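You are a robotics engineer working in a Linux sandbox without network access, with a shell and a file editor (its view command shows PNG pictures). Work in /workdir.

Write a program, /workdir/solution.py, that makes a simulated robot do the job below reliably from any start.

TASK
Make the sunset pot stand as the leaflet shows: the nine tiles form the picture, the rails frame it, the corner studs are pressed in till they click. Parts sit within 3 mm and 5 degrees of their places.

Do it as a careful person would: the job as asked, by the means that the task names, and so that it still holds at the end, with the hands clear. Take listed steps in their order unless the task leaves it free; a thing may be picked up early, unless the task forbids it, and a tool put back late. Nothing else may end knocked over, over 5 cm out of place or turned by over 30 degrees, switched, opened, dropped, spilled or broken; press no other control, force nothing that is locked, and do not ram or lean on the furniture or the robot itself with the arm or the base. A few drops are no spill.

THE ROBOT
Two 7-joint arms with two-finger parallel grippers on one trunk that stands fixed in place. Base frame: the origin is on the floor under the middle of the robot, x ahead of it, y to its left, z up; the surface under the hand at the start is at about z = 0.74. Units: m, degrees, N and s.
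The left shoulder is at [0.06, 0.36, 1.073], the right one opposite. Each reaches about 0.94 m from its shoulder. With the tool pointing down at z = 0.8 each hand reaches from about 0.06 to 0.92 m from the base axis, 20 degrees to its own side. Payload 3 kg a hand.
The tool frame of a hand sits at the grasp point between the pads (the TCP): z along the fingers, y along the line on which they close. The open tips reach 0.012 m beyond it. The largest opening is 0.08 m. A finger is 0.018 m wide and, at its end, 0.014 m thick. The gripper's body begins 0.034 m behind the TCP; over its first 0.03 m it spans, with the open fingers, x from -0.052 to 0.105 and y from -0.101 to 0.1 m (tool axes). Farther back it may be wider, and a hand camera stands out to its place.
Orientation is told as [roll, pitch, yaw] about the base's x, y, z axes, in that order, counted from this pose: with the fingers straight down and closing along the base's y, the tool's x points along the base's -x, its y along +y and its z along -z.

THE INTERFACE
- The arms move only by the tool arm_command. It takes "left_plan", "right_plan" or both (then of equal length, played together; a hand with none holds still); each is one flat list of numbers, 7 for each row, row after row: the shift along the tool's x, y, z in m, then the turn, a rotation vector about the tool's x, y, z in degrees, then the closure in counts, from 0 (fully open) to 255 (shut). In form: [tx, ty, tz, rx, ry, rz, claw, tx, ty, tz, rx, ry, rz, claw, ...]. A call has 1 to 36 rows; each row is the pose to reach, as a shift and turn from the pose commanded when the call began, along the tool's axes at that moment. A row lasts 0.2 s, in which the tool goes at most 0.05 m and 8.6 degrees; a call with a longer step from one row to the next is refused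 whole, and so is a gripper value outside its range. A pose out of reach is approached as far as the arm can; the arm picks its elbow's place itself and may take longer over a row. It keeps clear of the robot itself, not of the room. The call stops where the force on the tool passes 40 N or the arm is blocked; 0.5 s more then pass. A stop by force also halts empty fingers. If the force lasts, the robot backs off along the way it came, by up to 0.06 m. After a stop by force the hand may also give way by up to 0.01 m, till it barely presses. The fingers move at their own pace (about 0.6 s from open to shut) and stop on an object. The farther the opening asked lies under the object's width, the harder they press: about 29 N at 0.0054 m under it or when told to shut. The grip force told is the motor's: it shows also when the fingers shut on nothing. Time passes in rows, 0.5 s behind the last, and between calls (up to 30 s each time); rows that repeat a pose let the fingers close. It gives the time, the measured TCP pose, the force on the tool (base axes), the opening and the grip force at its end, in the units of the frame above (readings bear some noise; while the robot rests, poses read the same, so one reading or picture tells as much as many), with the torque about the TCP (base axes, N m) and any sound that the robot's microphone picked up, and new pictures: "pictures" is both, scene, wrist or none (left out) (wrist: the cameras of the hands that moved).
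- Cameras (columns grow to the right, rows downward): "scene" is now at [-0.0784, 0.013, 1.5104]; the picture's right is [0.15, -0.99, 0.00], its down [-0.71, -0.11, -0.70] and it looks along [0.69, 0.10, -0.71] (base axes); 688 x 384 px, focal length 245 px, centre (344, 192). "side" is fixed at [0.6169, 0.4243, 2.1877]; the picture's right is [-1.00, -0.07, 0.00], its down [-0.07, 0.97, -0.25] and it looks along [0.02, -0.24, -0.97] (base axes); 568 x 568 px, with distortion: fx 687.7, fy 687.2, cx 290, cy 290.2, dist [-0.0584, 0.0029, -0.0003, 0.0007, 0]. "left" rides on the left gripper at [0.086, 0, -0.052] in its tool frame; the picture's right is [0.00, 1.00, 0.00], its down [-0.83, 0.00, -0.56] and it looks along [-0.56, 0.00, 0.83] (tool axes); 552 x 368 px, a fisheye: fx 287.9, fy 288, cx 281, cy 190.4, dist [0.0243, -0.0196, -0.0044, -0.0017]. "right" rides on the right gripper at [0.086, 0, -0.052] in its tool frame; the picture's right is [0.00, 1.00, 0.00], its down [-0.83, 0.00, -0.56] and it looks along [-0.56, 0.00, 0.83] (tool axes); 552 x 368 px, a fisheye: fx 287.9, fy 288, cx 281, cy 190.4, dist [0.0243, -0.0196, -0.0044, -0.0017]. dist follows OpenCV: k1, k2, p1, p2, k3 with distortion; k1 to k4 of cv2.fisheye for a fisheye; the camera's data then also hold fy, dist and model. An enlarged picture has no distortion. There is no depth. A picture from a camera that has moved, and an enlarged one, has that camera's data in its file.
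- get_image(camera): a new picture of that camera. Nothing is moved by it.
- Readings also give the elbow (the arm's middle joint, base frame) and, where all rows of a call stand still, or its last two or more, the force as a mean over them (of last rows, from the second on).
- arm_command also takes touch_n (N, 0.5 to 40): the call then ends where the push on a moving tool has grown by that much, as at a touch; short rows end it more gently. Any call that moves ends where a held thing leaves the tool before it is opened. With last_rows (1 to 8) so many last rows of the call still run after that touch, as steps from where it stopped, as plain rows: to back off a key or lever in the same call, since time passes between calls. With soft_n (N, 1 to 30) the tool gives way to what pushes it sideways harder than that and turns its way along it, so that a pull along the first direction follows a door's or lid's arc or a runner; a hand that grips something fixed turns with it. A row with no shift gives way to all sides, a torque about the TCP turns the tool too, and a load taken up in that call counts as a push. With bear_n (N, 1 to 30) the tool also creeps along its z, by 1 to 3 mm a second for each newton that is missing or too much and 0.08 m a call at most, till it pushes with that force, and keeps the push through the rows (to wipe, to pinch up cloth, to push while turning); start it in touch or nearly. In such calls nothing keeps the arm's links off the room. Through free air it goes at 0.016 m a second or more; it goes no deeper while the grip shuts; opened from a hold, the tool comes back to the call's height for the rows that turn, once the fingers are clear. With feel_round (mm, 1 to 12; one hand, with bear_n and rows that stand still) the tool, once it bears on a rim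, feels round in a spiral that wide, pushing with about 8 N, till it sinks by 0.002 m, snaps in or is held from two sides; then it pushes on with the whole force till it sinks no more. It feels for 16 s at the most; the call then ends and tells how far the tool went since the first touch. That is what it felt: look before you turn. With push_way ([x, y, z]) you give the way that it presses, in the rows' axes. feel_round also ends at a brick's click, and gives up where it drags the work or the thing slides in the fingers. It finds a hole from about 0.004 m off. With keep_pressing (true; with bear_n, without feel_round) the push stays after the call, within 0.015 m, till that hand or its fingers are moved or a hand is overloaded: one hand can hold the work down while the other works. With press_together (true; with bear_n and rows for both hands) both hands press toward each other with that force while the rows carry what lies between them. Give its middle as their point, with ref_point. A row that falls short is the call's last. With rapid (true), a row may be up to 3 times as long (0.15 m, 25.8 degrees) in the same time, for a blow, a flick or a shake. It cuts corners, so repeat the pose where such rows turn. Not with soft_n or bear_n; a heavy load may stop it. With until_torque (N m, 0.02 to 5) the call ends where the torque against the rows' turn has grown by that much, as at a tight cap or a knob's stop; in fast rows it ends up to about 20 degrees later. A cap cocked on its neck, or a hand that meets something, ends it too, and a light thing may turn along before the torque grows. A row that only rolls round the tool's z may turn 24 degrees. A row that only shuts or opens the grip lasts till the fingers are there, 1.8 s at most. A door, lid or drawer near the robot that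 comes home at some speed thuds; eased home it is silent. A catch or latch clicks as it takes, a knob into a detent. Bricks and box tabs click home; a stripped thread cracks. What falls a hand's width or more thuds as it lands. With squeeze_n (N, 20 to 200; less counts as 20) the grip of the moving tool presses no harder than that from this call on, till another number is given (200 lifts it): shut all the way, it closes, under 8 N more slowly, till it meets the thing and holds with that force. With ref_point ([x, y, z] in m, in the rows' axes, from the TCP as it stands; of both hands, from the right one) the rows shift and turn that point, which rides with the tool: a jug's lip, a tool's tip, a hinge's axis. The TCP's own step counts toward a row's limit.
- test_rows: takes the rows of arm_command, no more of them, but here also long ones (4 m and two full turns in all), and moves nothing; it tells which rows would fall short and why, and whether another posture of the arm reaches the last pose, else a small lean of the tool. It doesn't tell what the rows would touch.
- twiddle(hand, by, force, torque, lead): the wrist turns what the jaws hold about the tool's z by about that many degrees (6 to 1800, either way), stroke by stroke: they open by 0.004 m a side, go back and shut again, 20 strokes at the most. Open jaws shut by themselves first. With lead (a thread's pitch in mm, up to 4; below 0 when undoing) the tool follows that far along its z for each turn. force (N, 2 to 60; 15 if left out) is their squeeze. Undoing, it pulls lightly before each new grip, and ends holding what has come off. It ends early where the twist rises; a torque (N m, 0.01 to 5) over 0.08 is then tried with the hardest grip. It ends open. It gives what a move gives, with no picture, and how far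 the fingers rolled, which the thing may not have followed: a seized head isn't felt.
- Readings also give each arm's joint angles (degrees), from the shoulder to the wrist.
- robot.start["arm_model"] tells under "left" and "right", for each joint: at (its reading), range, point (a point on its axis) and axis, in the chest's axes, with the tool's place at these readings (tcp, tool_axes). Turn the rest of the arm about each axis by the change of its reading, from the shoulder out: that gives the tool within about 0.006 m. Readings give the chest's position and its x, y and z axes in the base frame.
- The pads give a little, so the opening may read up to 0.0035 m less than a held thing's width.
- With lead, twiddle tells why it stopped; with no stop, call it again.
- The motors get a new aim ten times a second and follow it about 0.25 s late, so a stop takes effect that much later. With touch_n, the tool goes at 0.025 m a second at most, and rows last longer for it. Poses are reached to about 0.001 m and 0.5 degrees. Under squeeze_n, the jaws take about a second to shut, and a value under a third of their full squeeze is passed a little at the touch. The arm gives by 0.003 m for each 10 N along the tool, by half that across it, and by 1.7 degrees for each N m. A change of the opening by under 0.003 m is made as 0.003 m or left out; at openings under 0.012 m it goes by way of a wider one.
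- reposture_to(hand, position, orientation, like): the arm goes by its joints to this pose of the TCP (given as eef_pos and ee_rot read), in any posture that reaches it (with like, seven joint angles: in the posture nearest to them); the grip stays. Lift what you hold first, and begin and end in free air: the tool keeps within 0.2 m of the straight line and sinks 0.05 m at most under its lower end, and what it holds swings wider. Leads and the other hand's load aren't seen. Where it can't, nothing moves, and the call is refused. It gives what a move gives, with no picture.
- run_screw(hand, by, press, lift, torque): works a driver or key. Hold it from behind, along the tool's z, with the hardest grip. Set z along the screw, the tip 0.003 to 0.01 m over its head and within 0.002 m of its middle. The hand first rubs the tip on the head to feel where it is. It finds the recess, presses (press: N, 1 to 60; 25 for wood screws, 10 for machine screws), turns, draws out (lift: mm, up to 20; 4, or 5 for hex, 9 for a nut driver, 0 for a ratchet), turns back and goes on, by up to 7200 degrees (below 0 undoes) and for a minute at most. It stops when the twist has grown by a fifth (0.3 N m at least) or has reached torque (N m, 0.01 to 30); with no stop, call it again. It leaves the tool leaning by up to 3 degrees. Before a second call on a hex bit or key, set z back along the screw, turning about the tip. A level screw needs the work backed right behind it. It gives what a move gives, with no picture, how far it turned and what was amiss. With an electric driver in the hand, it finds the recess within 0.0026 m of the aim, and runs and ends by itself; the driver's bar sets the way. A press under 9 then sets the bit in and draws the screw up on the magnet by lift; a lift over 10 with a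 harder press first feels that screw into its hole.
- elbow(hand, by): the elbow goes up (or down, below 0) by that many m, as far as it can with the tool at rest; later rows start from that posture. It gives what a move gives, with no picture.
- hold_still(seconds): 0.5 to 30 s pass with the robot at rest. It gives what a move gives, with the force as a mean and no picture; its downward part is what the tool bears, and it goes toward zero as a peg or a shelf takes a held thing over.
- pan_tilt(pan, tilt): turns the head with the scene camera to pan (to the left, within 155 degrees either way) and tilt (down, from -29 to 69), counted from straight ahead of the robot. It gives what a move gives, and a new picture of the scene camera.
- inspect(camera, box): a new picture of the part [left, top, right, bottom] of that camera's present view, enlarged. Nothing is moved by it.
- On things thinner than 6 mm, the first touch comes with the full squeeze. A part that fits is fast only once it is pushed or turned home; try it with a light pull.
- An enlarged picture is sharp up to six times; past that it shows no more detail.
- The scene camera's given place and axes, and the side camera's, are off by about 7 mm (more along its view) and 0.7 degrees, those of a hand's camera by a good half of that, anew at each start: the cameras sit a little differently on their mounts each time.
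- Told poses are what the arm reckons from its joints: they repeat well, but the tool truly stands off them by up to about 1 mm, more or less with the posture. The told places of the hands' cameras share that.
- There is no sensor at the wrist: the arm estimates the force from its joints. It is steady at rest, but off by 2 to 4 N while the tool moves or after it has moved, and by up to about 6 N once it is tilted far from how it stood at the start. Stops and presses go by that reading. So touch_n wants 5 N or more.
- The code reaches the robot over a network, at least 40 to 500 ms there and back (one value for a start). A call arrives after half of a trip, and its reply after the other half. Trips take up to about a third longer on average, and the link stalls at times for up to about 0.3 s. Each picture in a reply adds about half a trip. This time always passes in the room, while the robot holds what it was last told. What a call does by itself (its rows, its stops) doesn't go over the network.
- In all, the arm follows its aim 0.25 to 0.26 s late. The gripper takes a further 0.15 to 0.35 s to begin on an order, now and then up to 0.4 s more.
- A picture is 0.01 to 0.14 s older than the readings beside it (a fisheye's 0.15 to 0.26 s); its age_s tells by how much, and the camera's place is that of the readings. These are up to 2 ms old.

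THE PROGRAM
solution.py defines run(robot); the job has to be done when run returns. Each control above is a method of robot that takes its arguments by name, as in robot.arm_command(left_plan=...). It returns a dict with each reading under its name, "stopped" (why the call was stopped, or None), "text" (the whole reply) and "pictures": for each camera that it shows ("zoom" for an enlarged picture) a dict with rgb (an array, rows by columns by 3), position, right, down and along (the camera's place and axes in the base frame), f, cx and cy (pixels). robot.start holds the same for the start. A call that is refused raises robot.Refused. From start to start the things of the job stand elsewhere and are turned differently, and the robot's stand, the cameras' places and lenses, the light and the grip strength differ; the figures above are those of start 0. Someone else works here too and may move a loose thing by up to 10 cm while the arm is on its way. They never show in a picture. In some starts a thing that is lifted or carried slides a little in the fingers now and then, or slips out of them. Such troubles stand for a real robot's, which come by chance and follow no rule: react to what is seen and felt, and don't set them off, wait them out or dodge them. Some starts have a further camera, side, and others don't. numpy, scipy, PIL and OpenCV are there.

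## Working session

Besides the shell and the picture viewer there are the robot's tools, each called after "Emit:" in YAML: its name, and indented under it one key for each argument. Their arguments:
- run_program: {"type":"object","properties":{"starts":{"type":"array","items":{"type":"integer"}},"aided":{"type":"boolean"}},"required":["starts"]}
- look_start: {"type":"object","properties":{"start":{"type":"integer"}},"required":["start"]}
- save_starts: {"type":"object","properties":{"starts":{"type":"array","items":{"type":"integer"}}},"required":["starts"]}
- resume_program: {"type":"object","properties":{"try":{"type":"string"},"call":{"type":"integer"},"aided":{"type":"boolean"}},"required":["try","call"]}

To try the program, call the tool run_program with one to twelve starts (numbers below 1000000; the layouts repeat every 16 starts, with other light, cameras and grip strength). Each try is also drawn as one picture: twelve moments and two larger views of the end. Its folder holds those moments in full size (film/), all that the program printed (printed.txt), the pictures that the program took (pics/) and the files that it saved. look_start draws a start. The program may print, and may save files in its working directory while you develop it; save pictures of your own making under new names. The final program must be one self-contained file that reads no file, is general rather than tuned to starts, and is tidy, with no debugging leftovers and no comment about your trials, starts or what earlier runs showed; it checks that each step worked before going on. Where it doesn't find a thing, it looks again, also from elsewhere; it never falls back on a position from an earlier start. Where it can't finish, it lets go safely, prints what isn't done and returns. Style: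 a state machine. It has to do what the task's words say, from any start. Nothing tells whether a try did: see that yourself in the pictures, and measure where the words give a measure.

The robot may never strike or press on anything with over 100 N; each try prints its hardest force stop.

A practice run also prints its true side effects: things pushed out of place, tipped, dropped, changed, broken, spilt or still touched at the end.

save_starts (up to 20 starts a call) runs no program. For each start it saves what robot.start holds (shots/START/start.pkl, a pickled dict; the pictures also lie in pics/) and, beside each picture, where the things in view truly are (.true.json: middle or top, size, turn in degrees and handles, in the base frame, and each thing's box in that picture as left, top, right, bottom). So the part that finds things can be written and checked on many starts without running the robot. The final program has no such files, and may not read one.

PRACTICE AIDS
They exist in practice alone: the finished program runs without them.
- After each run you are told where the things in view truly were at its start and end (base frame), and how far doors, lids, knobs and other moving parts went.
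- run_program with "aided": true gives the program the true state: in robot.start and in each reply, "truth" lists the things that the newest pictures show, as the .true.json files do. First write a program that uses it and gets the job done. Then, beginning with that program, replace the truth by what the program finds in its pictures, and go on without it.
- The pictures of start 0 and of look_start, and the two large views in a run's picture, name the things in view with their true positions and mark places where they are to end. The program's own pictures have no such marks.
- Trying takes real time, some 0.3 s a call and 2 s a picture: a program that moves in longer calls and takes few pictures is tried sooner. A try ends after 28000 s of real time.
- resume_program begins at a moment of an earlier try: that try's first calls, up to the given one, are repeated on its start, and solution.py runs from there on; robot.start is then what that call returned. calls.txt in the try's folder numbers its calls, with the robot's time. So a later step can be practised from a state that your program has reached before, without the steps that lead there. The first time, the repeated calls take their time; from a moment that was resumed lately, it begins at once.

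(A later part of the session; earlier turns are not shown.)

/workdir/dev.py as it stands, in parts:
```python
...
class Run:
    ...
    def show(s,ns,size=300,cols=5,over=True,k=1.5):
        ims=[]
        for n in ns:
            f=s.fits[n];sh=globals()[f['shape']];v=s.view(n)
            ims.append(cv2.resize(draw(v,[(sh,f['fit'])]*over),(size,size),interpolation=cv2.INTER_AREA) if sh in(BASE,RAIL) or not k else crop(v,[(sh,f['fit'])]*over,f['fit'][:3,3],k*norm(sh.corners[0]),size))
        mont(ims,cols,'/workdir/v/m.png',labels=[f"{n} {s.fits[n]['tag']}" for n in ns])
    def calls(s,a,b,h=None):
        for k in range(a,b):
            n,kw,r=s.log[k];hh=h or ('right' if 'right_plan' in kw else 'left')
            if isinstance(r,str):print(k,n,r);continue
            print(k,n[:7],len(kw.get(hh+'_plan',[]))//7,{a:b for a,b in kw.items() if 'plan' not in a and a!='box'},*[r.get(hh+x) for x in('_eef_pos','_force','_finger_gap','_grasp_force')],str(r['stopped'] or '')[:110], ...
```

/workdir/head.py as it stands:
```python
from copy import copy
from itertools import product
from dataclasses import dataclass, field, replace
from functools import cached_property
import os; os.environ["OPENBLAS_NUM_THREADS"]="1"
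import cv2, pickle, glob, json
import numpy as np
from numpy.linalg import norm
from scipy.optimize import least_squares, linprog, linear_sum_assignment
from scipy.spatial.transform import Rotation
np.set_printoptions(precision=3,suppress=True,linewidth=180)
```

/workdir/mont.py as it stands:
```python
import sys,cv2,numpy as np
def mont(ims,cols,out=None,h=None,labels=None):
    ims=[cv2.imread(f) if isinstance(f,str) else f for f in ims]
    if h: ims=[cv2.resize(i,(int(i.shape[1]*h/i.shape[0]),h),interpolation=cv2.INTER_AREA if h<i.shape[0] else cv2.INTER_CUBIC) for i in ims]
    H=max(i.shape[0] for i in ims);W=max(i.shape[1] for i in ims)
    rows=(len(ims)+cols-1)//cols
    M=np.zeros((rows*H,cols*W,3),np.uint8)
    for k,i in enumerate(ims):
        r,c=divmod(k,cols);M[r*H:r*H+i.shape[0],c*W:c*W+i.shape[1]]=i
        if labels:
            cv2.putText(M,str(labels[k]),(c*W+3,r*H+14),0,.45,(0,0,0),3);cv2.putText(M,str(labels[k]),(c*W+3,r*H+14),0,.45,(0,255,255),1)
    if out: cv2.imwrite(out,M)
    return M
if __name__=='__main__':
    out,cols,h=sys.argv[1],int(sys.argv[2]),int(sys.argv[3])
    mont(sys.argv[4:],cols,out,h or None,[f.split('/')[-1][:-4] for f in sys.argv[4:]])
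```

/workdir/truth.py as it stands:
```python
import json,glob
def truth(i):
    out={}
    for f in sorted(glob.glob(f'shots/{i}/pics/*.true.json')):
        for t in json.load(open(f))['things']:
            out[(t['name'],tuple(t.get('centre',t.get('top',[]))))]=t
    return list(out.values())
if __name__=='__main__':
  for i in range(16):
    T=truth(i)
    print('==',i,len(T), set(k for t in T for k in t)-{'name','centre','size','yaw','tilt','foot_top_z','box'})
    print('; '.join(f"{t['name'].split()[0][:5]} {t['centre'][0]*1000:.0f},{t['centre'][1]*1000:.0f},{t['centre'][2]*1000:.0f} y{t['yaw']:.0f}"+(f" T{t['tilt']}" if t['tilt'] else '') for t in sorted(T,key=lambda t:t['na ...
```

View /workdir/v/m.png

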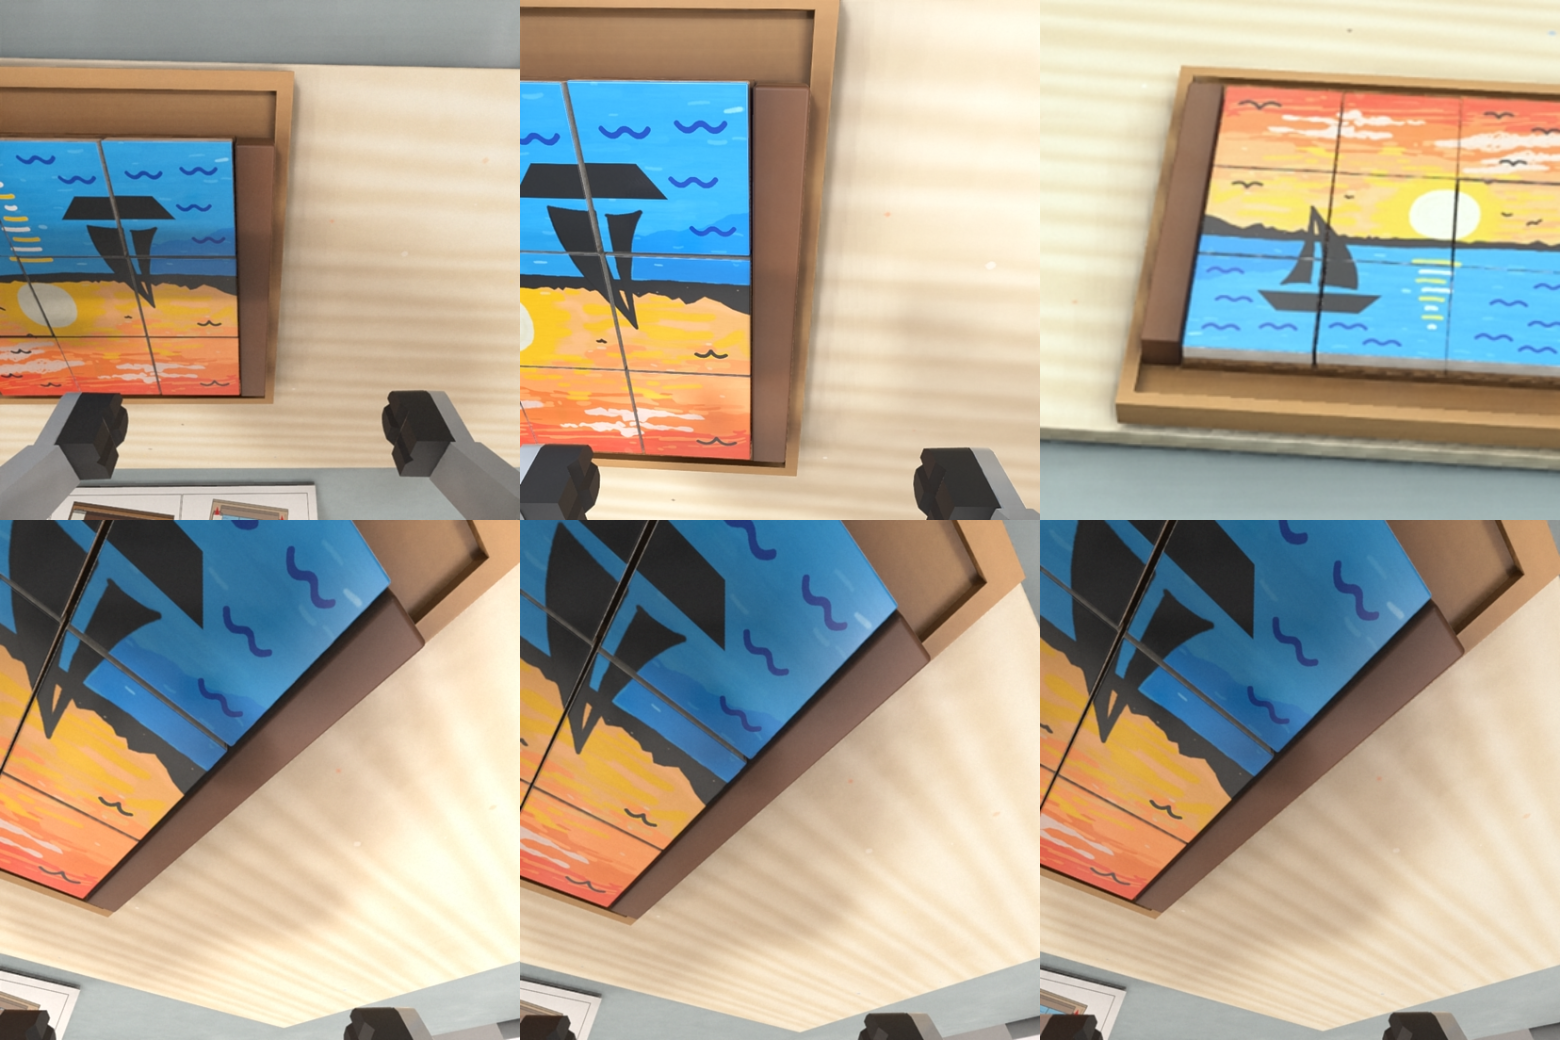

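```bash
cd /workdir && cat > lg.sh <<'E'
#!/bin/bash
# brief log: errands, troubles
grep -E '\] t=.* (sight|search|survey|fetch_base|return_base|finish|inspect)|>>>|Trace|Error' runs/$1/out.txt | sed -E 's/ real=[0-9]+//; s/ None at/ at/; s/ open [0-9.]+//; s/ +/ /g; s/\.[0-9]+( |\])/\1/g; s/sight //; s/ depth 0//' | cut -c1-140
E
chmod +x lg.sh; for s in 2 23; do echo == $s; ./lg.sh 011_start$s | tail -n +10; done
```

```text
== 2
[184] t=357 drag left tile 7 at [633 -48 771] tilt 1 lean 0 cost 0 -> the near tile
[194] t=373 carry right tile 2 at [575 134 754] tilt 15 lean 15 cost 2 -> the far right tile
[215] t=413 drag left tile 4 at [684 -49 771] tilt 2 lean 0 cost 0 -> the middle tile
[226] t=436 carry left tile 8 at [790 437 745 ] tilt 0 lean 0 cost 2 -> the near right tile
>>> In the step sight: the tile is not where it was seen.
[228] t=442 survey 
[233] t=447 carry left tile 8 at [869 411 745 ] tilt 0 lean 12 cost 3 -> the near right tile
[251] t=498 drag left tile 4 at [686 -48 769] tilt 6 lean 20 cost 0 -> the middle tile
>>> In the step check_part: the tile is not where it was put.
[260] t=516 survey 
[265] t=522 drag left tile 4 at [691 -49 768] tilt 0 lean 0 cost 0 -> the middle tile
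[275] t=557 drag left tile 5 at [ 687 -101 769 ] tilt 4 lean 20 cost 0 -> the right tile
[285] t=575 carry left tile 0 at [689 365 751] tilt 12 lean 12 cost 2 -> the far left tile
[311] t=616 carry left tile 6 at [800 227. 755 ] tilt 0 lean 0 cost 2 -> the near left tile
[326] t=645 carry right rail at [ 796 -365 758 ] tilt 0 lean 0 cost 1 -> the left rail
[354] t=693 drag right tile 6 at [632 2 769] tilt 5 lean 20 cost 0 -> the near left tile
[364] t=710 drag left rail at [686 37 768] tilt 5 lean 20 cost 0 -> the left rail
[375] t=733 carry right rail at [ 796 -313 758 ] tilt 0 lean 0 cost 1 -> the right rail
[402] t=779 carry right rail at [ 731 -225 758 ] tilt 0 lean 0 cost 1 -> the far rail
[431] t=826 drag left rail at [774 -49 765 ] tilt 5 lean 20 cost 0 -> the far rail
[442] t=849 drag right rail at [ 847 -437. 758 ] tilt 0 lean 0 cost 0 -> [ 837 -437. 758 ]
[452] t=902 drag right rail at [ 836 -438 757] tilt 1 lean 0 cost 0 -> [ 826 -438 758 ]
[461] t=948 drag right rail at [ 827 -438 757] tilt 1 lean 0 cost 0 -> [ 817 -438 758 ]
[470] t=994 drag right rail at [ 817 -439 757] tilt 1 lean 0 cost 0 -> [ 807 -439 758 ]
[479] t=1040 drag right rail at [ 807 -438 757] tilt 1 lean 0 cost 0 -> [ 797 -438 758 ]
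[488] t=1086 drag right rail at [ 798 -439 757] tilt 1 lean 0 cost 0 -> [ 788 -439 758 ]
[497] t=1131 drag right rail at [ 788 -439 757 ] tilt 1 lean 0 cost 0 -> [ 778 -439 758 ]
[506] t=1177 drag right rail at [ 778 -440 757] tilt 1 lean 0 cost 0 -> [ 768 -440 758 ]
[515] t=1223 drag right rail at [ 769 -439 757 ] tilt 1 lean 0 cost 0 -> [ 759 -439 758 ]
[524] t=1268 drag right rail at [ 758 -439 757] tilt 1 lean 0 cost 0 -> [ 748 -439 758 ]
[533] t=1314 drag right rail at [ 748 -439 757] tilt 1 lean 0 cost 0 -> [ 738 -439 758 ]
[542] t=1360 drag right rail at [ 739 -439 757] tilt 1 lean 0 cost 0 -> [ 729 -439 758 ]
[551] t=1405 drag right rail at [ 730 -437 757] tilt 1 lean 0 cost 0 -> [ 720 -437 758 ]
[560] t=1451 drag right rail at [ 721 -437 756] tilt 1 lean 0 cost 0 -> [ 711 -437 758 ]
>>> Not done: the near rail, the far left stud, the near left stud, the near right stud, the far right stud
== 23
[138] t=267 carry left tile 7 at [688 269 754] tilt 0 lean 0 cost 0 -> the near tile
[153] t=292 carry left tile 3 at [816 517 750] tilt 12 lean 12 cost 0 -> the left tile
[173] t=327 carry left tile 2 at [819 437 754] tilt 0 lean 0 cost 2 -> the far right tile
[191] t=358 carry left tile 8 at [748 351 754] tilt 0 lean 0 cost 2 -> the near right tile
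[211] t=390 drag right tile 4 at [686 101 771] tilt 3 lean 20 cost 0 -> the middle tile
[223] t=415 carry left tile 6 at [609 517 750] tilt 13 lean 13 cost 2 -> the near left tile
[244] t=451 drag left tile 0 at [938 437 749] tilt 10 lean 32 cost 3 -> [868 437 754]
[254] t=476 carry left tile 0 at [870 435 755] tilt 2 lean 12 cost 2 -> the far left tile
[272] t=506 carry right rail at [ 665 -267 757] tilt 0 lean 0 cost 1 -> the near rail
[299] t=550 drag left rail at [598 102 767] tilt 0 lean 0 cost 0 -> the near rail
[310] t=571 drag right rail at [597 102 767] tilt 4 lean 20 cost 0 -> the near rail
[321] t=592 drag right rail at [598 103 767 ] tilt 6 lean 20 cost 0 -> the near rail
[331] t=607 drag right rail at [598 103 767] tilt 6 lean 20 cost 0 -> the near rail
[341] t=621 carry right rail at [ 793 -216 757] tilt 0 lean 0 cost 1 -> the right rail
[370] t=662 drag left tile 4 at [687 102 768] tilt 0 lean 0 cost 0 -> the middle tile
[381] t=683 drag left tile 1 at [742. 103 766] tilt 1 lean 0 cost 0 -> the far tile
[391] t=697 drag right rail at [793 -60 757] tilt 0 lean 0 cost 0 -> [783 -60 757]
[401] t=735 drag right rail at [ 793 -164 757] tilt 0 lean 0 cost 0 -> [ 783 -164 757]
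[410] t=780 drag right rail at [ 784 -163 756] tilt 0 lean 0 cost 0 -> [ 774 -163 757]
[419] t=824 drag right rail at [ 776 -165 756] tilt 1 lean 0 cost 0 -> [ 766 -165 757]
[428] t=868 drag right rail at [ 767 -164 756] tilt 1 lean 0 cost 0 -> [ 757 -164 757]
[437] t=912 drag right rail at [ 758 -164 756] tilt 1 lean 0 cost 0 -> [ 748 -164 757]
[446] t=957 drag right rail at [ 748 -164 756] tilt 1 lean 0 cost 0 -> [ 738 -164 757]
[455] t=1001 drag right rail at [ 738 -164 757] tilt 0 lean 0 cost 0 -> [ 728 -164 757]
[464] t=1046 drag right rail at [ 728 -164 756] tilt 1 lean 0 cost 0 -> [ 718 -164 757]
[473] t=1090 drag right rail at [ 719 -164 756] tilt 1 lean 0 cost 0 -> [ 709 -164 757]
[482] t=1134 drag right rail at [ 710 -164 756] tilt 1 lean 0 cost 0 -> [ 700 -164 757]
[491] t=1179 drag right rail at [ 700 -163 756] tilt 1 lean 0 cost 0 -> [ 690 -163 757]
[500] t=1223 drag right rail at [ 691 -163 756] tilt 1 lean 0 cost 0 -> [ 681 -163 757]
>>> Not done: the left rail, the far rail, the far left stud, the near left stud, the near right stud, the far right stud
```

```bash
cd /workdir && ./lg.sh 011_start20 | tail -n +10
```

```text
[164] t=349 carry left tile 3 at [667 410 754] tilt 0 lean 0 cost 0 -> the left tile
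[185] t=390 carry left tile 2 at [877 382 754] tilt 0 lean 12 cost 2 -> the far right tile
[209] t=429 carry left tile 8 at [591 323 754] tilt 0 lean 0 cost 2 -> the near right tile
[230] t=464 carry left tile 6 at [674 276 754] tilt 0 lean 0 cost 2 -> the near left tile
[246] t=495 drag left tile 7 at [635 100 771] tilt 1 lean 0 cost 0 -> the near tile
[256] t=514 drag left tile 0 at [911 467 753] tilt 16 lean 20 cost 2 -> [861 467 754]
[265] t=539 carry left tile 0 at [859 466 755] tilt 0 lean 12 cost 3 -> the far left tile
[283] t=571 carry left rail at [808 319 757] tilt 0 lean 0 cost 1 -> the left rail
[305] t=609 carry right rail at [ 806 -221 757] tilt 0 lean 0 cost 1 -> the near rail
>>> In the step pick: the rail left the fingers.
[315] t=633 survey 
[320] t=638 drag left tile 4 at [684 98 771] tilt 1 lean 0 cost 0 -> the middle tile
[330] t=668 carry right rail at [ 805 -222 757] tilt 0 lean 0 cost 1 -> the near rail
[360] t=721 carry right rail at [ 795 -164 757] tilt 0 lean 0 cost 1 -> the right rail
[388] t=768 drag right rail at [ 795 -112 757] tilt 0 lean 0 cost 0 -> [ 785 -112 757]
[397] t=797 drag right rail at [ 786 -110 755] tilt 1 lean 0 cost 0 -> [ 776 -110 757]
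[406] t=822 drag right rail at [ 776 -111 756] tilt 2 lean 0 cost 0 -> [ 766 -111 757]
[415] t=848 drag right rail at [ 766 -111 756] tilt 2 lean 0 cost 0 -> [ 756 -111 757]
[424] t=873 carry left stud at [ 657 -106 762] tilt 0 lean 0 cost 0 -> [ 599 -137 762]
[440] t=912 drag right rail at [ 754 -111 756] tilt 1 lean 0 cost 0 -> [ 744 -111 757]
[450] t=951 drag right rail at [ 744 -113 756] tilt 1 lean 0 cost 0 -> [ 734 -113 757]
[459] t=983 drag right rail at [ 733 -113 756] tilt 2 lean 0 cost 0 -> [ 723 -113 757]
>>> In the step check_part: the rail is not where it was put.
[468] t=1017 survey 
[473] t=1021 carry right rail at [672 12 783] tilt 0 lean 0 cost 0 -> [ 680 -161 757]
[475] t=1040 carry right rail at [668 11 778] tilt 3 lean 3 cost 0 -> [ 680 -161 757]
>>> In the step pick: the fingers missed the rail.
[482] t=1053 survey 
[487] t=1058 carry right rail at [672 10 784] tilt 0 lean 0 cost 0 -> [ 680 -161 757]
[489] t=1081 carry right rail at [668 10 776] tilt 6 lean 6 cost 0 -> [ 680 -161 757]
>>> In the step pick: the fingers missed the rail.
[496] t=1093 survey 
[501] t=1098 carry left tile 6 at [622 147 782] tilt 15 lean 3 cost 0 -> [630 248 754]
>>> In the step sight: the tile is not where it was seen.
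[503] t=1125 survey 
[508] t=1130 carry right rail at [671 10 784] tilt 0 lean 0 cost 0 -> [ 702 -182 757]
[510] t=1156 carry left tile 6 at [622 147 782] tilt 15 lean 15 cost 0 -> [630 248 754]
>>> In the step pick: the fingers missed the tile.
[518] t=1177 survey 
>>> Not done: the left tile, the near left tile, the far rail, the far left stud, the near left stud, the near right stud, the far right stu
```

```bash
cd /workdir && grep -n -B8 -A3 'fell short' runs/011_start20/out.txt | cut -c1-170; grep -A32 '^\[459\]' runs/011_start20/out.txt | cut -c1-150;  grep -A12 '^\[496\]' runs/011_start20/out.txt | cut -c1-150
```

```text
45-    sight #16 d [ 0.29 -0.63 -0.12] r [-0.11 -0.1   0.44] share 0.84 merit 0.65 n 112
46-[99] t=210 real=218 pick 
47-    load #17 d [-0.21 -0.11 -0.61] r [0.03 0.31 0.2 ] share 0.95 merit 0.77 n 110
48-[104] t=218 real=226 fit_in 
49-    load #18 d [1.75 0.51 0.9 ] r [ 0.26 -2.2  -0.13] share 0.77 merit 0.62 n 111
50-    base #19 d [ 0.16 -0.41 -0.18] r [ 0.    0.   -0.07] share 0.92 merit 0.69 n 405
51-    drop 0.0
52-    off [ 0.26 -0.45  1.97] [-0.41 -0.21 -0.01] [-1.6, -0.9, 23.7]
53:>>> In the step fit_in: the left arm fell short.
54-[117] t=244 real=261 recover 
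55-[119] t=247 real=263 survey 
56-    base #20 d [-0.21  0.13  0.3 ] r [ 0.   0.  -0.3] share 0.97 merit 0.71 n 698
[459] t=983 real=999 choose 
[459] t=983 real=1025 sight drag right rail None at [ 733.77 -113.18  756.34] tilt 2 lean 0 depth 0 open 0.039 cost 0.5 -> [ 723.77 -113.18  757.41]
    sight #159 d [-0.23  0.22 -0.16] r [-0.22  0.2   0.15] share 0.60 merit 0.49 n 123
[461] t=1002 real=1035 drag 
    ! 464 stopped in row 10 (right hand): the force on the tool changed by as much as was asked; the None
    press [0.7256, -0.1122, 0.7782] [2.0, 1.6, 5.9] None
[466] t=1014 real=1048 check_part 
    laid #160 d [ 0.32 -0.12 -0.96] r [-1.47  0.59 -0.06] share 0.50 merit 0.41 n 139
>>> In the step check_part: the rail is not where it was put.
[468] t=1017 real=1050 recover 
[468] t=1017 real=1050 survey 
    base #161 d [-0.29 -0.74 -0.12] r [0.   0.   0.35] share 0.92 merit 0.71 n 409
    check the right tile #163 d [ 1.02 -0.75  0.  ] r [ 0.    0.   -0.04] share 0.80 merit 0.56 n 54
    check the middle tile #169 d [-0.8  -1.29  0.51] r [-3.85 -1.58 -0.39] share 0.68 merit 0.48 n 120
[473] t=1021 real=1067 choose 
[473] t=1021 real=1068 sight carry right rail None at [672.26  12.02 783.76] tilt 0 lean 0 depth 0.013 open 0.030 cost 0.0 -> [ 680.87 -161.36  757.41
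    sight #171 d [-4.08 -0.1  -5.66] r [-1.75 -1.89 -0.62] share 0.88 merit 0.75 n 187
[475] t=1040 real=1076 choose 
[475] t=1040 real=1077 sight carry right rail None at [668.18  11.92 778.11] tilt 3 lean 3 depth 0.008 open 0.030 cost 0.4 -> [ 680.87 -161.36  757.41
    sight #172 d [-0.24 -0.11 -2.41] r [-1.31 -1.47 -0.03] share 0.87 merit 0.70 n 187
[477] t=1043 real=1079 pick 
>>> In the step pick: the fingers missed the rail.
[480] t=1050 real=1085 recover 
[482] t=1053 real=1088 survey 
    base #173 d [-0.8  -1.59  0.29] r [0.   0.   0.15] share 0.94 merit 0.71 n 414
    check the left tile #174 d [ 0.91 -0.02  0.6 ] r [ 2.28 -1.38  2.52] share 0.72 merit 0.58 n 130
    check the near left tile #177 d [-1.52 -1.16  1.89] r [ 4.48 -0.05 -0.09] share 0.71 merit 0.61 n 112
[487] t=1058 real=1111 choose 
[487] t=1058 real=1112 sight carry right rail None at [672.12  10.35 784.06] tilt 0 lean 0 depth 0.013 open 0.030 cost 0.0 -> [ 680.87 -161.36  757.41
    sight #182 d [-3.92  0.38 -7.38] r [ 4.71 -2.87 -0.46] share 0.88 merit 0.71 n 153
[489] t=1081 real=1123 choose 
[489] t=1081 real=1124 sight carry right rail None at [668.19  10.73 776.68] tilt 6 lean 6 depth 0.008 open 0.030 cost 0.4 -> [ 680.87 -161.36  757.41
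    sight #183 d [-1.1   0.14  0.46] r [1.33 0.31 0.1 ] share 0.84 merit 0.72 n 148
[491] t=1084 real=1126 pick 
[496] t=1093 real=1131 survey 
    base #184 d [-0.2  -0.48  0.4 ] r [ 0.    0.   -0.03] share 0.89 merit 0.67 n 417
    check the near tile #189 d [ 0.66 -1.09  0.  ] r [0.   0.   0.03] share 0.86 merit 0.69 n 117
    check the middle tile #193 d [-0.03 -0.91 -0.14] r [-0.29  0.84 -0.03] share 0.69 merit 0.51 n 125
[501] t=1098 real=1163 choose 
[501] t=1098 real=1167 sight carry left tile 6 at [622.24 147.94 782.15] tilt 15 lean 3 depth 0.0085 open 0.066 cost 0.7 -> [630.44 248.5  754.41]
    sight #194 d [-4.86  6.41 -1.68] r [ 0.44  0.35 -1.72] share 0.37 merit 0.31 n 113
>>> In the step sight: the tile is not where it was seen.
[503] t=1125 real=1180 recover 
[503] t=1125 real=1180 survey 
    base #195 d [-0.04  0.    0.11] r [0. 0. 0.] share 0.89 merit 0.67 n 422
    check the near tile #197 d [ 0.68 -1.1   0.  ] r [ 0.    0.   -0.21] share 0.86 merit 0.70 n 115
    check the middle tile #199 d [-0.19 -0.93  0.01] r [-0.39  0.88 -0.15] share 0.68 merit 0.51 n 124
```

```bash
cd /workdir && cat src/40_finding* src/65*
```

```text
# --------------------------------------------------------------------------
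# Finding the things in pictures
# --------------------------------------------------------------------------

class TopView:
    """A view redrawn as seen from straight above, for things at the height z."""

    def __init__(self, view, z, x_range, y_range, cell):
        x, y = np.meshgrid(np.arange(*x_range, cell), np.arange(*y_range, cell), indexing="ij")
        self.cell, self.points = cell, np.dstack([x, y, np.full_like(x, z)])
        pixels = view.project(self.points)
        self.seen = view.holds(pixels, 1)
        self.seen &= ~hidden(view.blockers, view.eye, self.points.reshape(-1, 3)).reshape(x.shape)
        blur = 0.3 * cell * view.f / norm(self.points.mean((0, 1)) - view.eye)
        self.colour = view.sample(pixels, cv2.GaussianBlur(view.image, (0, 0), max(blur, 0.3))) + 1

    def inside(self, pose, half):
        return (abs(to_local(pose, self.points)[..., :2]) < half).all(-1)

    @cached_property
    def saturation(self):
        return np.ptp(self.colour, axis=2) / self.colour.max(2)

    def tint(self, board):
        """Brightness, redness and blueness, all as logarithms against the board's own colour."""
        own = self.colour[self.inside(board, BOARD_HALF) & self.seen]
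        pale = own[(own[:, 2] > 0.65 * own[:, 0]) & (own[:, 2] < own[:, 0])]
        red, green, blue = np.log(self.colour / (np.median(pale, 0) if len(pale) > 50 else (225, 210, 180))).T
        return green.T, (red - green).T, (blue - green).T

    def stamp(self, half_length, half_width, yaw=0.0, size=None):
        """A filter that averages over a turned rectangle."""
        reach = int((size or np.hypot(half_length, half_width)) / self.cell) + 1
        x, y = np.mgrid[-reach:reach + 1, -reach:reach + 1] * self.cell
        local = abs(to_local(level(0, 0, 0, yaw), np.dstack([x, y, 0 * x])))
        kernel = ((local[..., 0] < half_length) & (local[..., 1] < half_width)).astype(np.float32)
        return kernel / kernel.sum()


def peaks(score, least, radius, most):
    score, found = score.astype(np.float32), []
    while len(found) < most and score.max() > least:
        row, column = np.unravel_index(score.argmax(), score.shape)
        found.append((row, column))
        score = cv2.circle(np.ascontiguousarray(score), (int(column), int(row)), int(radius), least, -1)
    return found


def outlines(mask):
    found = cv2.findContours(mask.astype(np.uint8), cv2.RETR_EXTERNAL, cv2.CHAIN_APPROX_NONE)[0]
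    return sorted(found, key=cv2.contourArea, reverse=True)


def opened(mask, size):
    kernel = cv2.getStructuringElement(cv2.MORPH_ELLIPSE, (size, size))
    return cv2.morphologyEx(mask.astype(np.uint8), cv2.MORPH_OPEN, kernel)


def four_corners(outline):
    """Top left, top right, bottom right and bottom left corner of a four-sided outline."""
    points = outline[:, 0].astype(float)
    rough = [points[np.argmax(points @ way)] for way in ((-1, -1), (1, -1), (1, 1), (-1, 1))]
    sides = []
    for a, b in zip(rough, rough[1:] + rough[:1]):
        outward = unit(b - a)[::-1] * (1, -1)
        near = points[norm(points - (a + b) / 2, axis=1) < 0.33 * norm(b - a)].astype(np.float32)
        dx, dy, x, y = cv2.fitLine(near, cv2.DIST_HUBER, 0, 0.01, 0.01).ravel()
        x, y = (x, y) + 0.5 * outward
        sides.append(np.cross((x, y, 1), (x + dx, y + dy, 1)))
    corners = np.array([np.cross(sides[k - 1], sides[k]) for k in range(4)])
    return corners[:, :2] / corners[:, 2:]


def spot_empty_base(view):
    """A rough pose of the bare base: the one large square of warm wood colour."""
    z = TABLE_Z + BOARD_THICK + BASE_HEIGHT
    top = TopView(view, z, (0.5, 1.0), (-0.6, 0.7), 0.002)
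    red, green, blue = np.moveaxis(top.colour, -1, 0)
    wood = top.seen & (blue < 0.62 * red) & (green < 0.88 * red) & (green > 0.55 * red) & (blue < green)
    wood = cv2.morphologyEx(wood.astype(np.uint8), cv2.MORPH_CLOSE, np.ones((3, 3)))
    for outline in outlines(opened(wood, 41)):
        (column, row), size, angle = cv2.minAreaRect(outline)
        if all(abs(side * top.cell - 2 * BASE_HALF) < 0.04 for side in size):
            return level(*top.points[round(row), round(column)], wrap(-angle, 90))
    return None


def spot_board(view, base):
    """A rough pose of the board: the large oblong of wood that the base stands on."""
    x, y, z = base[:3, 3] - (0, 0, BASE_HEIGHT)
    top = TopView(view, z, (x - 0.35, x + 0.25), (y - 0.7, y + 0.7), 0.004)
    red, green, blue = np.moveaxis(top.colour, -1, 0)
    wood = np.float32(top.seen & (blue < 0.92 * red) & (green < red))
    inner, outer = (cv2.filter2D(wood, -1, top.stamp(*BOARD_HALF + margin)) for margin in (0, 0.03))
    return level(*top.points[peaks(inner - 0.6 * outer, -1, 1, 1)[0]])


def spot_rim(view, board):
    """A rough pose of the base, whatever lies on it: a square frame of warm wood colour."""
    x, y, z = board[:3, 3] + (0, 0, BASE_HEIGHT - 0.003)
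    top = TopView(view, z, (x - 0.28, x + 0.28), (y - 0.4, y + 0.4), 0.002)
    light, red, blue = top.tint(board)
    wood, dark = np.float32(top.seen & (blue < -0.15) & (red > 0.08)), np.float32(top.seen & (light < -0.25) & (red > 0))
    yaws, scores = np.arange(-44, 45, 2), []
    for yaw in yaws:
        inner, outer, beyond = (np.float32(top.stamp(half, half, yaw, 0.17) > 0) for half in (0.094, 0.104, 0.114))
        scores.append(cv2.filter2D(wood + dark, -1, 2 * outer - inner - beyond, borderType=cv2.BORDER_CONSTANT))
    which, *at = np.unravel_index(np.argmax(scores), np.shape(scores))
    return along_sight(view, level(*top.points[tuple(at)], yaws[which]), board[2, 3] + BASE_HEIGHT)


def spot_table(view, board):
    """The table top round the board: the grey-green area, as a box."""
    top = TopView(view, TABLE_Z, (0.4, 1.1), (-0.8, 1.0), 0.004)
    light, red, blue = top.tint(board)
    green = (red < -0.1) & (red > -0.35) & (blue > 0.06) & (blue < 0.35) & (light > -0.8)
    area = outlines(opened(top.seen & green | top.inside(board, BOARD_HALF + 0.015), 5))[0][:, 0]
    rim = to_local(board, top.points[area[:, 1], area[:, 0]])
    low, high = np.percentile(rim, (2, 98), axis=0)
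    return Box.spanning((low[0], 0.5), (low[1], high[1]), (-BOARD_THICK - 0.04, -BOARD_THICK)).at(board)


class Leaflet:
    """Where the leaflet stands, and the nine tile faces in its view from above."""
    FACE = 24

    def __init__(self, wall, picture):
        self.wall = wall
        n = self.FACE
        self.faces = [picture[r * n:(r + 1) * n, c * n:(c + 1) * n] for r in range(3) for c in range(3)]

    @classmethod
    def read(cls, view):
        darkest, lightest = view.image.min(2), view.image.max(2)
        paper = np.percentile(darkest, 93)
        sheets = outlines(opened((darkest > 0.86 * paper) & (darkest > 0.86 * lightest), 3))
        if not sheets:
            return None
        sheet = cv2.fillConvexPoly(np.zeros(darkest.shape, np.uint8), cv2.convexHull(sheets[0]), 1)
        corners = four_corners(outlines(sheet)[0])
        drawings = [outline for outline in outlines(opened((sheet > 0) & (darkest < 0.6 * paper), 3))
                    if 0.02 < cv2.contourArea(outline) / sheet.sum() < 0.2]
        if len(drawings) < 3:
            return None
        last = min(drawings, key=lambda outline: norm(outline[:, 0].mean(0) - corners[2]))
        size = 6 * cls.FACE
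        frame = size * (0.5 + np.array([(-1, -1), (1, -1), (1, 1), (-1, 1)]) * BASE_HALF / BED_HALF / 2) - 0.5
        warp = cv2.getPerspectiveTransform(np.float32(four_corners(last)), np.float32(frame))
        picture = cv2.warpPerspective(view.image, warp, (size, size))
        picture = cv2.resize(picture, None, fx=0.5, fy=0.5, interpolation=cv2.INTER_AREA)
        if np.mean(picture.min(2) < 0.6 * picture.max(2)) < 0.5:
            return None
        right, left = view.on_level(corners[2:], TABLE_Z)
        foot = level(*(left + right) / 2, np.degrees(np.arctan2(*(left - right)[1::-1])) - 90)
        half = norm(left - right) / 2
        wall = Box.spanning((0, 0.1), (-half, half), (-0.01, 0.3)).at(foot @ rigid(turn=(0, LEAFLET_LEAN, 0)))
        return cls(wall, picture)

    def likeness(self, view, pose):
        """How well the tile at this pose matches each face (rows) at each quarter turn (columns)."""
        ticks = (0.5 - (np.arange(2 * self.FACE) + 0.5) / (2 * self.FACE)) * TILE_PITCH
        x, y = np.meshgrid(ticks, ticks, indexing="ij")
        points = to_world(pose, np.dstack([x, y, np.full_like(x, TILE_THICK / 2)]))
        pixels = view.project(points)
        seen = view.holds(pixels, 0) & ~hidden(view.blockers, view.eye, points.reshape(-1, 3)).reshape(x.shape)
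        seen = seen[::2, ::2][2:-2, 2:-2]
        if seen.mean() < 0.6:
            return np.zeros((9, 4))
        face = traits(cv2.resize(view.sample(pixels), None, fx=0.5, fy=0.5, interpolation=cv2.INTER_AREA), seen)
        return np.array([[face @ traits(np.rot90(drawn, k), seen) for k in range(4)] for drawn in self.faces])


def traits(face, seen):
    """A unit vector of a face's colours, of their layout and of its fine detail, whatever the light."""
    face = np.ascontiguousarray(face[2:-2, 2:-2])
    smooth = cv2.GaussianBlur(face, (0, 0), 0.7)
    detail = (smooth - cv2.GaussianBlur(face, (0, 0), 2.5))[seen]
    smooth = smooth[seen]
    kinds = smooth - smooth.mean(), smooth - smooth.mean(0), detail
    return unit(np.concatenate([unit(kind.ravel()) for kind in kinds]))


def spot_tiles(top, free, faces):
    """Rough poses of tiles: places where a disc looks like the middle of one of the faces."""
    radius = int(0.021 / top.cell)
    rows, columns = np.nonzero(np.hypot(*np.mgrid[-radius:radius + 1, -radius:radius + 1]) <= radius)
    offsets = (np.c_[rows, columns, 0 * rows] - (radius, radius, 0))[(rows + columns) % 2 == 0]
    yaws = np.arange(0, 360, 10)
    patterns = []
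    for face, yaw in product(faces, yaws):
        at = np.float32((0.5 - to_local(level(0, 0, 0, yaw), offsets * top.cell) / TILE_PITCH) * len(face) - 0.5)
        patterns.append(cv2.remap(face, at[None, :, 1], at[None, :, 0], cv2.INTER_LINEAR)[0])

    def describe(discs):
        whole, layout = discs - discs.mean((1, 2), keepdims=True), discs - discs.mean(1, keepdims=True)
        return unit(np.hstack([unit(kind.reshape(len(discs), -1)) for kind in (whole, layout)]))

    vivid = cv2.blur(top.saturation, (radius, radius)) > 0.27
    usable = cv2.erode(np.uint8(top.seen), np.ones((2 * radius + 3,) * 2), borderValue=0) > 0
    rows, columns = np.nonzero(vivid & usable & free)
    score, best = np.zeros(top.seen.shape), np.zeros(top.seen.shape, int)
    patterns = describe(np.array(patterns)).T
    for start in range(0, len(rows), 2000):
        r, c = rows[start:start + 2000], columns[start:start + 2000]
        match = describe(top.colour[r[:, None] + offsets[:, 0], c[:, None] + offsets[:, 1]]) @ patterns
        score[r, c], best[r, c] = match.max(1), match.argmax(1)
    return [level(*top.points[at] - (0, 0, TILE_THICK / 2), yaws[best[at] % len(yaws)])
            for at in peaks(score, 0.7, 0.04 / top.cell, 12)]


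def centred_on_paint(top, pose):
    """The pose moved to the middle of the strongly coloured patch that it lies in."""
    painted = top.points[top.seen & ((top.saturation > 0.36) | (top.colour.max(2) < 70))]
    for _ in range(5):
        patch = painted[norm(painted - pose[:3, 3], axis=1) < 0.04]
        if len(patch):
            pose = shifted(pose, (patch.mean(0) - pose[:3, 3]) * (1, 1, 0))
    return pose


def spot_rails(top, free, board):
    """Rough poses of rails: bars of dark brown."""
    light, red, blue = top.tint(board)
    brown = np.float32(top.seen & free & (light < -0.5) & (red > 0.08) & (light + red < -0.3) & (blue > -0.19))
    yaws, found = np.arange(0, 180, 4), []
    while len(found) < 5 and brown.sum() * top.cell ** 2 > 0.0012:
        cover = np.array([cv2.filter2D(brown, -1, top.stamp(RAIL_HALF_LENGTH + 0.004, RAIL_HALF + 0.002, yaw),
                                       borderType=cv2.BORDER_CONSTANT) for yaw in yaws])
        which, *at = np.unravel_index(cover.argmax(), cover.shape)
        if cover.max() < 0.55:
            break
        found.append(level(*top.points[tuple(at)], yaws[which]))
        brown[top.inside(found[-1], (RAIL_HALF_LENGTH + 0.01, RAIL_HALF + 0.01))] = 0
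    return found


def whiteness(top, board):
    """From 0 to 1: as colourless as a stud, and lighter than the table."""
    light, red, blue = top.tint(board)
    return (np.clip((blue - 0.04) / 0.04, 0, 1) * np.clip((0.3 - blue) / 0.05, 0, 1) * (red < 0.05)
            * np.clip((light + 0.2 + 4 * np.minimum(red + 0.085, 0.06)) / 0.1, 0, 1) * top.seen)


def spot_studs(top, free, board):
    """Rough places of studs: small white spots."""
    white = np.float32(whiteness(top, board) * free)
    inner, outer = (cv2.filter2D(white, -1, top.stamp(half, half)) for half in (0.012, 0.035))
    return [top.points[at] for at in peaks((inner - outer) * free, 0.25, 0.026 / top.cell, 8)]


# --------------------------------------------------------------------------
# Where the cameras truly sit
# --------------------------------------------------------------------------

def base_corners(base, margin=0.01):
    return block(BASE_HALF + margin, BASE_HALF + margin, -BASE_HEIGHT, 0.012).at(base).corners()


def fit_bare_base(view, *guesses):
    """The bare base as a camera of unknown mount sees it."""
    fits = [fit_shape([view], BASE, guess, freedom(0.005, 0.8, 0.006, 0.6))
            for guess in (spot_empty_base(view), *guesses) if guess is not None]
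    best = max(fits, key=lambda fit: fit.merit, default=None)
    if best is None or best.share < 0.55:
        raise Trouble("the base is not to be seen")
    return best.pose


def calibrate_hand(arm, base):
    """Find a hand camera's mount from three views of the base and of the fingers. Returns the base's pose."""
    arm.camera.mount = np.eye(4)
    marks, sightings, finger_views = finger_marks(arm.gap), [], []
    for back, aside, height, yaw in ((0.09, 0.08, 0.18, 0), (0.04, 0.10, 0.16, -80), (0.07, 0.12, 0.18, -140)):
        arm.move(*arm.route(tool_pose(base[:3, 3] + (-back, aside * arm.side, height), yaw * arm.side)))
        view = arm.look(base_corners(base, 0.015))
        base = fit_bare_base(view, base)
        sightings.append((view.told, inverse(view.told) @ base))
        if len(finger_views) < 2:
            view = arm.look(np.vstack([box.grown(0.008).at(arm.pose).corners() for box in fingers(arm.gap)[::2]]))
            view.blockers = []
            finger_views.append(view)

    def unpack(values):
        return rigid(values[:3] / 1000, values[3:6]), level(*base[:3, 3] + values[6:9] / 1000, values[9])

    def misfit(values, grasp_point):
        mount, truth = unpack(values)
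        offs = [inverse(truth) @ told @ mount @ seen for told, seen in sightings]
        anchor = [600 * (truth[2, 3] - TABLE_Z - BOARD_THICK - BASE_HEIGHT)] if grasp_point is None else \
            8000 * to_world(LENS @ mount, grasp_point)
        return np.concatenate([np.r_[1000 * off[:3, 3], 3 * turn_of(off)] for off in offs] + [anchor])

    rough = least_squares(misfit, np.zeros(10), args=(None,))
    for view in finger_views:
        view.pose = LENS @ unpack(rough.x)[0]
    pads = fit_shape(finger_views, marks, np.eye(4), freedom(0.002, 0, 0.002))
    fine = least_squares(misfit, rough.x, args=(to_local(finger_views[0].pose, pads.pose[:3, 3]),))
    DEBUG("calibrated", arm.name, pads.share, pads.pose[:3, 3] * 1000, fine.x, abs(fine.fun).max())
    if pads.share < 0.4 or abs(fine.fun).max() > 3:
        raise Trouble(f"the views of the {arm.name} camera do not agree")
    arm.camera.mount, base = unpack(fine.x)
    return base


def calibrate_head(head, base):
    """Find the head camera's mount from its view of the base, whose pose is known."""
    head.mount = np.eye(4)
    view = head.look(base_corners(base, 0.035))
    head.mount = inverse(view.told) @ base @ inverse(fit_bare_base(view, base)) @ view.told
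    distance, angle = apart(head.mount, np.eye(4))
    DEBUG("head", distance, angle)
    if distance > 0.04 or angle > 3.5:
        raise Trouble("the head camera does not see the base where the hands do")
```

```bash
cd /workdir && sed -n '40,75p' runs/011_start20/out.txt | cut -c1-170; python3 -c "
from dev import *
r=Run('011_start20')
r.calls(99,119,'left')
r.show([16,17,18,19,20,159,160,171,177,194],size=330,cols=5,k=0)
"
```

```text
    off [-0.78 -0.63  0.33] [-0.11 -0.01  0.41] [-0.6, 0.0, 0.2]
[94] t=199 real=210 check_stand 
    base #14 d [-0.5   0.04  0.02] r [0.   0.   0.05] share 0.95 merit 0.74 n 608
[96] t=201 real=212 choose 
[96] t=201 real=212 sight carry left tile 1 at [801.37 454.01 754.41] tilt 0 lean 0 depth 0.0085 open 0.066 cost 0.3 -> the far tile
    sight #16 d [ 0.29 -0.63 -0.12] r [-0.11 -0.1   0.44] share 0.84 merit 0.65 n 112
[99] t=210 real=218 pick 
    load #17 d [-0.21 -0.11 -0.61] r [0.03 0.31 0.2 ] share 0.95 merit 0.77 n 110
[104] t=218 real=226 fit_in 
    load #18 d [1.75 0.51 0.9 ] r [ 0.26 -2.2  -0.13] share 0.77 merit 0.62 n 111
    base #19 d [ 0.16 -0.41 -0.18] r [ 0.    0.   -0.07] share 0.92 merit 0.69 n 405
    drop 0.0
    off [ 0.26 -0.45  1.97] [-0.41 -0.21 -0.01] [-1.6, -0.9, 23.7]
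>>> In the step fit_in: the left arm fell short.
[117] t=244 real=261 recover 
[119] t=247 real=263 survey 
    base #20 d [-0.21  0.13  0.3 ] r [ 0.   0.  -0.3] share 0.97 merit 0.71 n 698
    check the middle tile #21 d [-1.1  -0.86  0.  ] r [0.   0.   0.59] share 0.88 merit 0.70 n 182
    check the far tile #22 d [-1.66 -1.42  0.  ] r [0.   0.   1.51] share 0.91 merit 0.71 n 129
[125] t=255 real=287 choose 
[125] t=255 real=287 sight carry left tile 5 at [747.6  316.63 754.41] tilt 0 lean 0 depth 0.0085 open 0.066 cost 0.3 -> the right tile
    sight #23 d [ 0.26 -0.07 -0.05] r [-0.09  0.11  0.31] share 0.91 merit 0.68 n 112
[127] t=279 real=298 pick 
    load #24 d [-0.23 -0.11  0.42] r [-0.08 -0.04 -0.1 ] share 0.85 merit 0.70 n 110
[132] t=288 real=308 fit_in 
    load #25 d [ 0.03  0.02 -0.03] r [-0.03 -0.13 -0.1 ] share 0.89 merit 0.70 n 110
    base #26 d [-0.45  0.44 -0.28] r [0.   0.   0.46] share 1.00 merit 0.75 n 126
    drop 0.0
    off [ 0.47  0.69 -0.11] [ 0.04 -0.01  0.23] [-0.3, -0.8, -2.8]
[145] t=312 real=333 check_stand 
    base #27 d [ 0.12  0.01 -0.19] r [ 0.    0.   -0.03] share 0.98 merit 0.78 n 345
    check the far tile #29 d [-1.07 -1.12  0.  ] r [0.   0.   1.65] share 0.77 merit 0.63 n 161
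[147] t=313 real=336 choose 
[147] t=313 real=336 sight carry right tile 7 at [ 652.4  -190.32  754.41] tilt 0 lean 0 depth 0.0085 open 0.066 cost 0.3 -> the near tile
    sight #31 d [-1.01  1.62  0.09] r [-0.03 -0.17  0.01] share 0.96 merit 0.78 n 113
[150] t=322 real=341 pick 
99 arm_com 4 {} [0.8019, 0.4531, 0.7882] [-0.4, 0.7, -1.1] 0.066 0.1  
100 arm_com 8 {'touch_n': 7} [0.8018, 0.4532, 0.7627] [-2.0, 0.5, -1.7] 0.066 0.0  
101 arm_com 2 {} [0.8018, 0.4532, 0.7628] [-1.4, 0.3, -1.5] 0.0512 32.1  
102 arm_com 4 {} [0.8007, 0.4541, 0.7932] [1.5, -1.5, -1.8] 0.0512 32.0  
103 inspect 0 {'camera': 'left'} None None None None  
104 arm_com 20 {} [0.7571, 0.1957, 0.8024] [-0.4, -0.6, -2.1] 0.0508 30.5  
105 arm_com 9 {} [0.7404, 0.1002, 0.8036] [-0.9, -0.3, -1.6] 0.0508 30.8  
106 inspect 0 {'camera': 'left'} None None None None  
107 arm_com 2 {} [0.7395, 0.1006, 0.792] [0.1, -0.7, -2.8] 0.0508 30.4  
108 arm_com 10 {'touch_n': 7} [0.7382, 0.0994, 0.7815] [1.0, -0.7, 3.1] 0.0508 29.7  
109 arm_com 2 {} [0.7381, 0.0997, 0.781] [2.8, -1.7, 6.6] 0.0508 30.1  
110 arm_com 2 {} [0.7369, 0.1001, 0.7805] [3.3, -1.3, 10.3] 0.0508 30.4  
111 arm_com 2 {} [0.7367, 0.1002, 0.7804] [2.1, -2.1, 15.5] 0.0508 29.9  
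112 arm_com 2 {} [0.7367, 0.1001, 0.7803] [-1.3, 2.7, 18.0] 0.0508 30.5  
113 arm_com 2 {} [0.737, 0.0999, 0.7801] [-1.2, 2.1, 22.7] 0.0508 30.3  
114 arm_com 2 {} [0.7371, 0.0997, 0.78] [-1.6, -0.9, 23.7] 0.051 30.8  
115 arm_com 2 {} [0.7371, 0.0997, 0.7799] [0.2, -0.6, -0.7] 0.059 0.0  
116 arm_com 4 {} [0.7348, 0.1012, 0.7848] [0.5, -0.4, -0.3] 0.059 0.0  
117 arm_com 2 {} [0.7348, 0.1011, 0.7848] [0.4, -0.2, -0.3] 0.067 0.1  
118 arm_com 3 {} [0.7346, 0.1013, 0.825] [1.3, 0.3, -0.9] 0.067 0.0  
```

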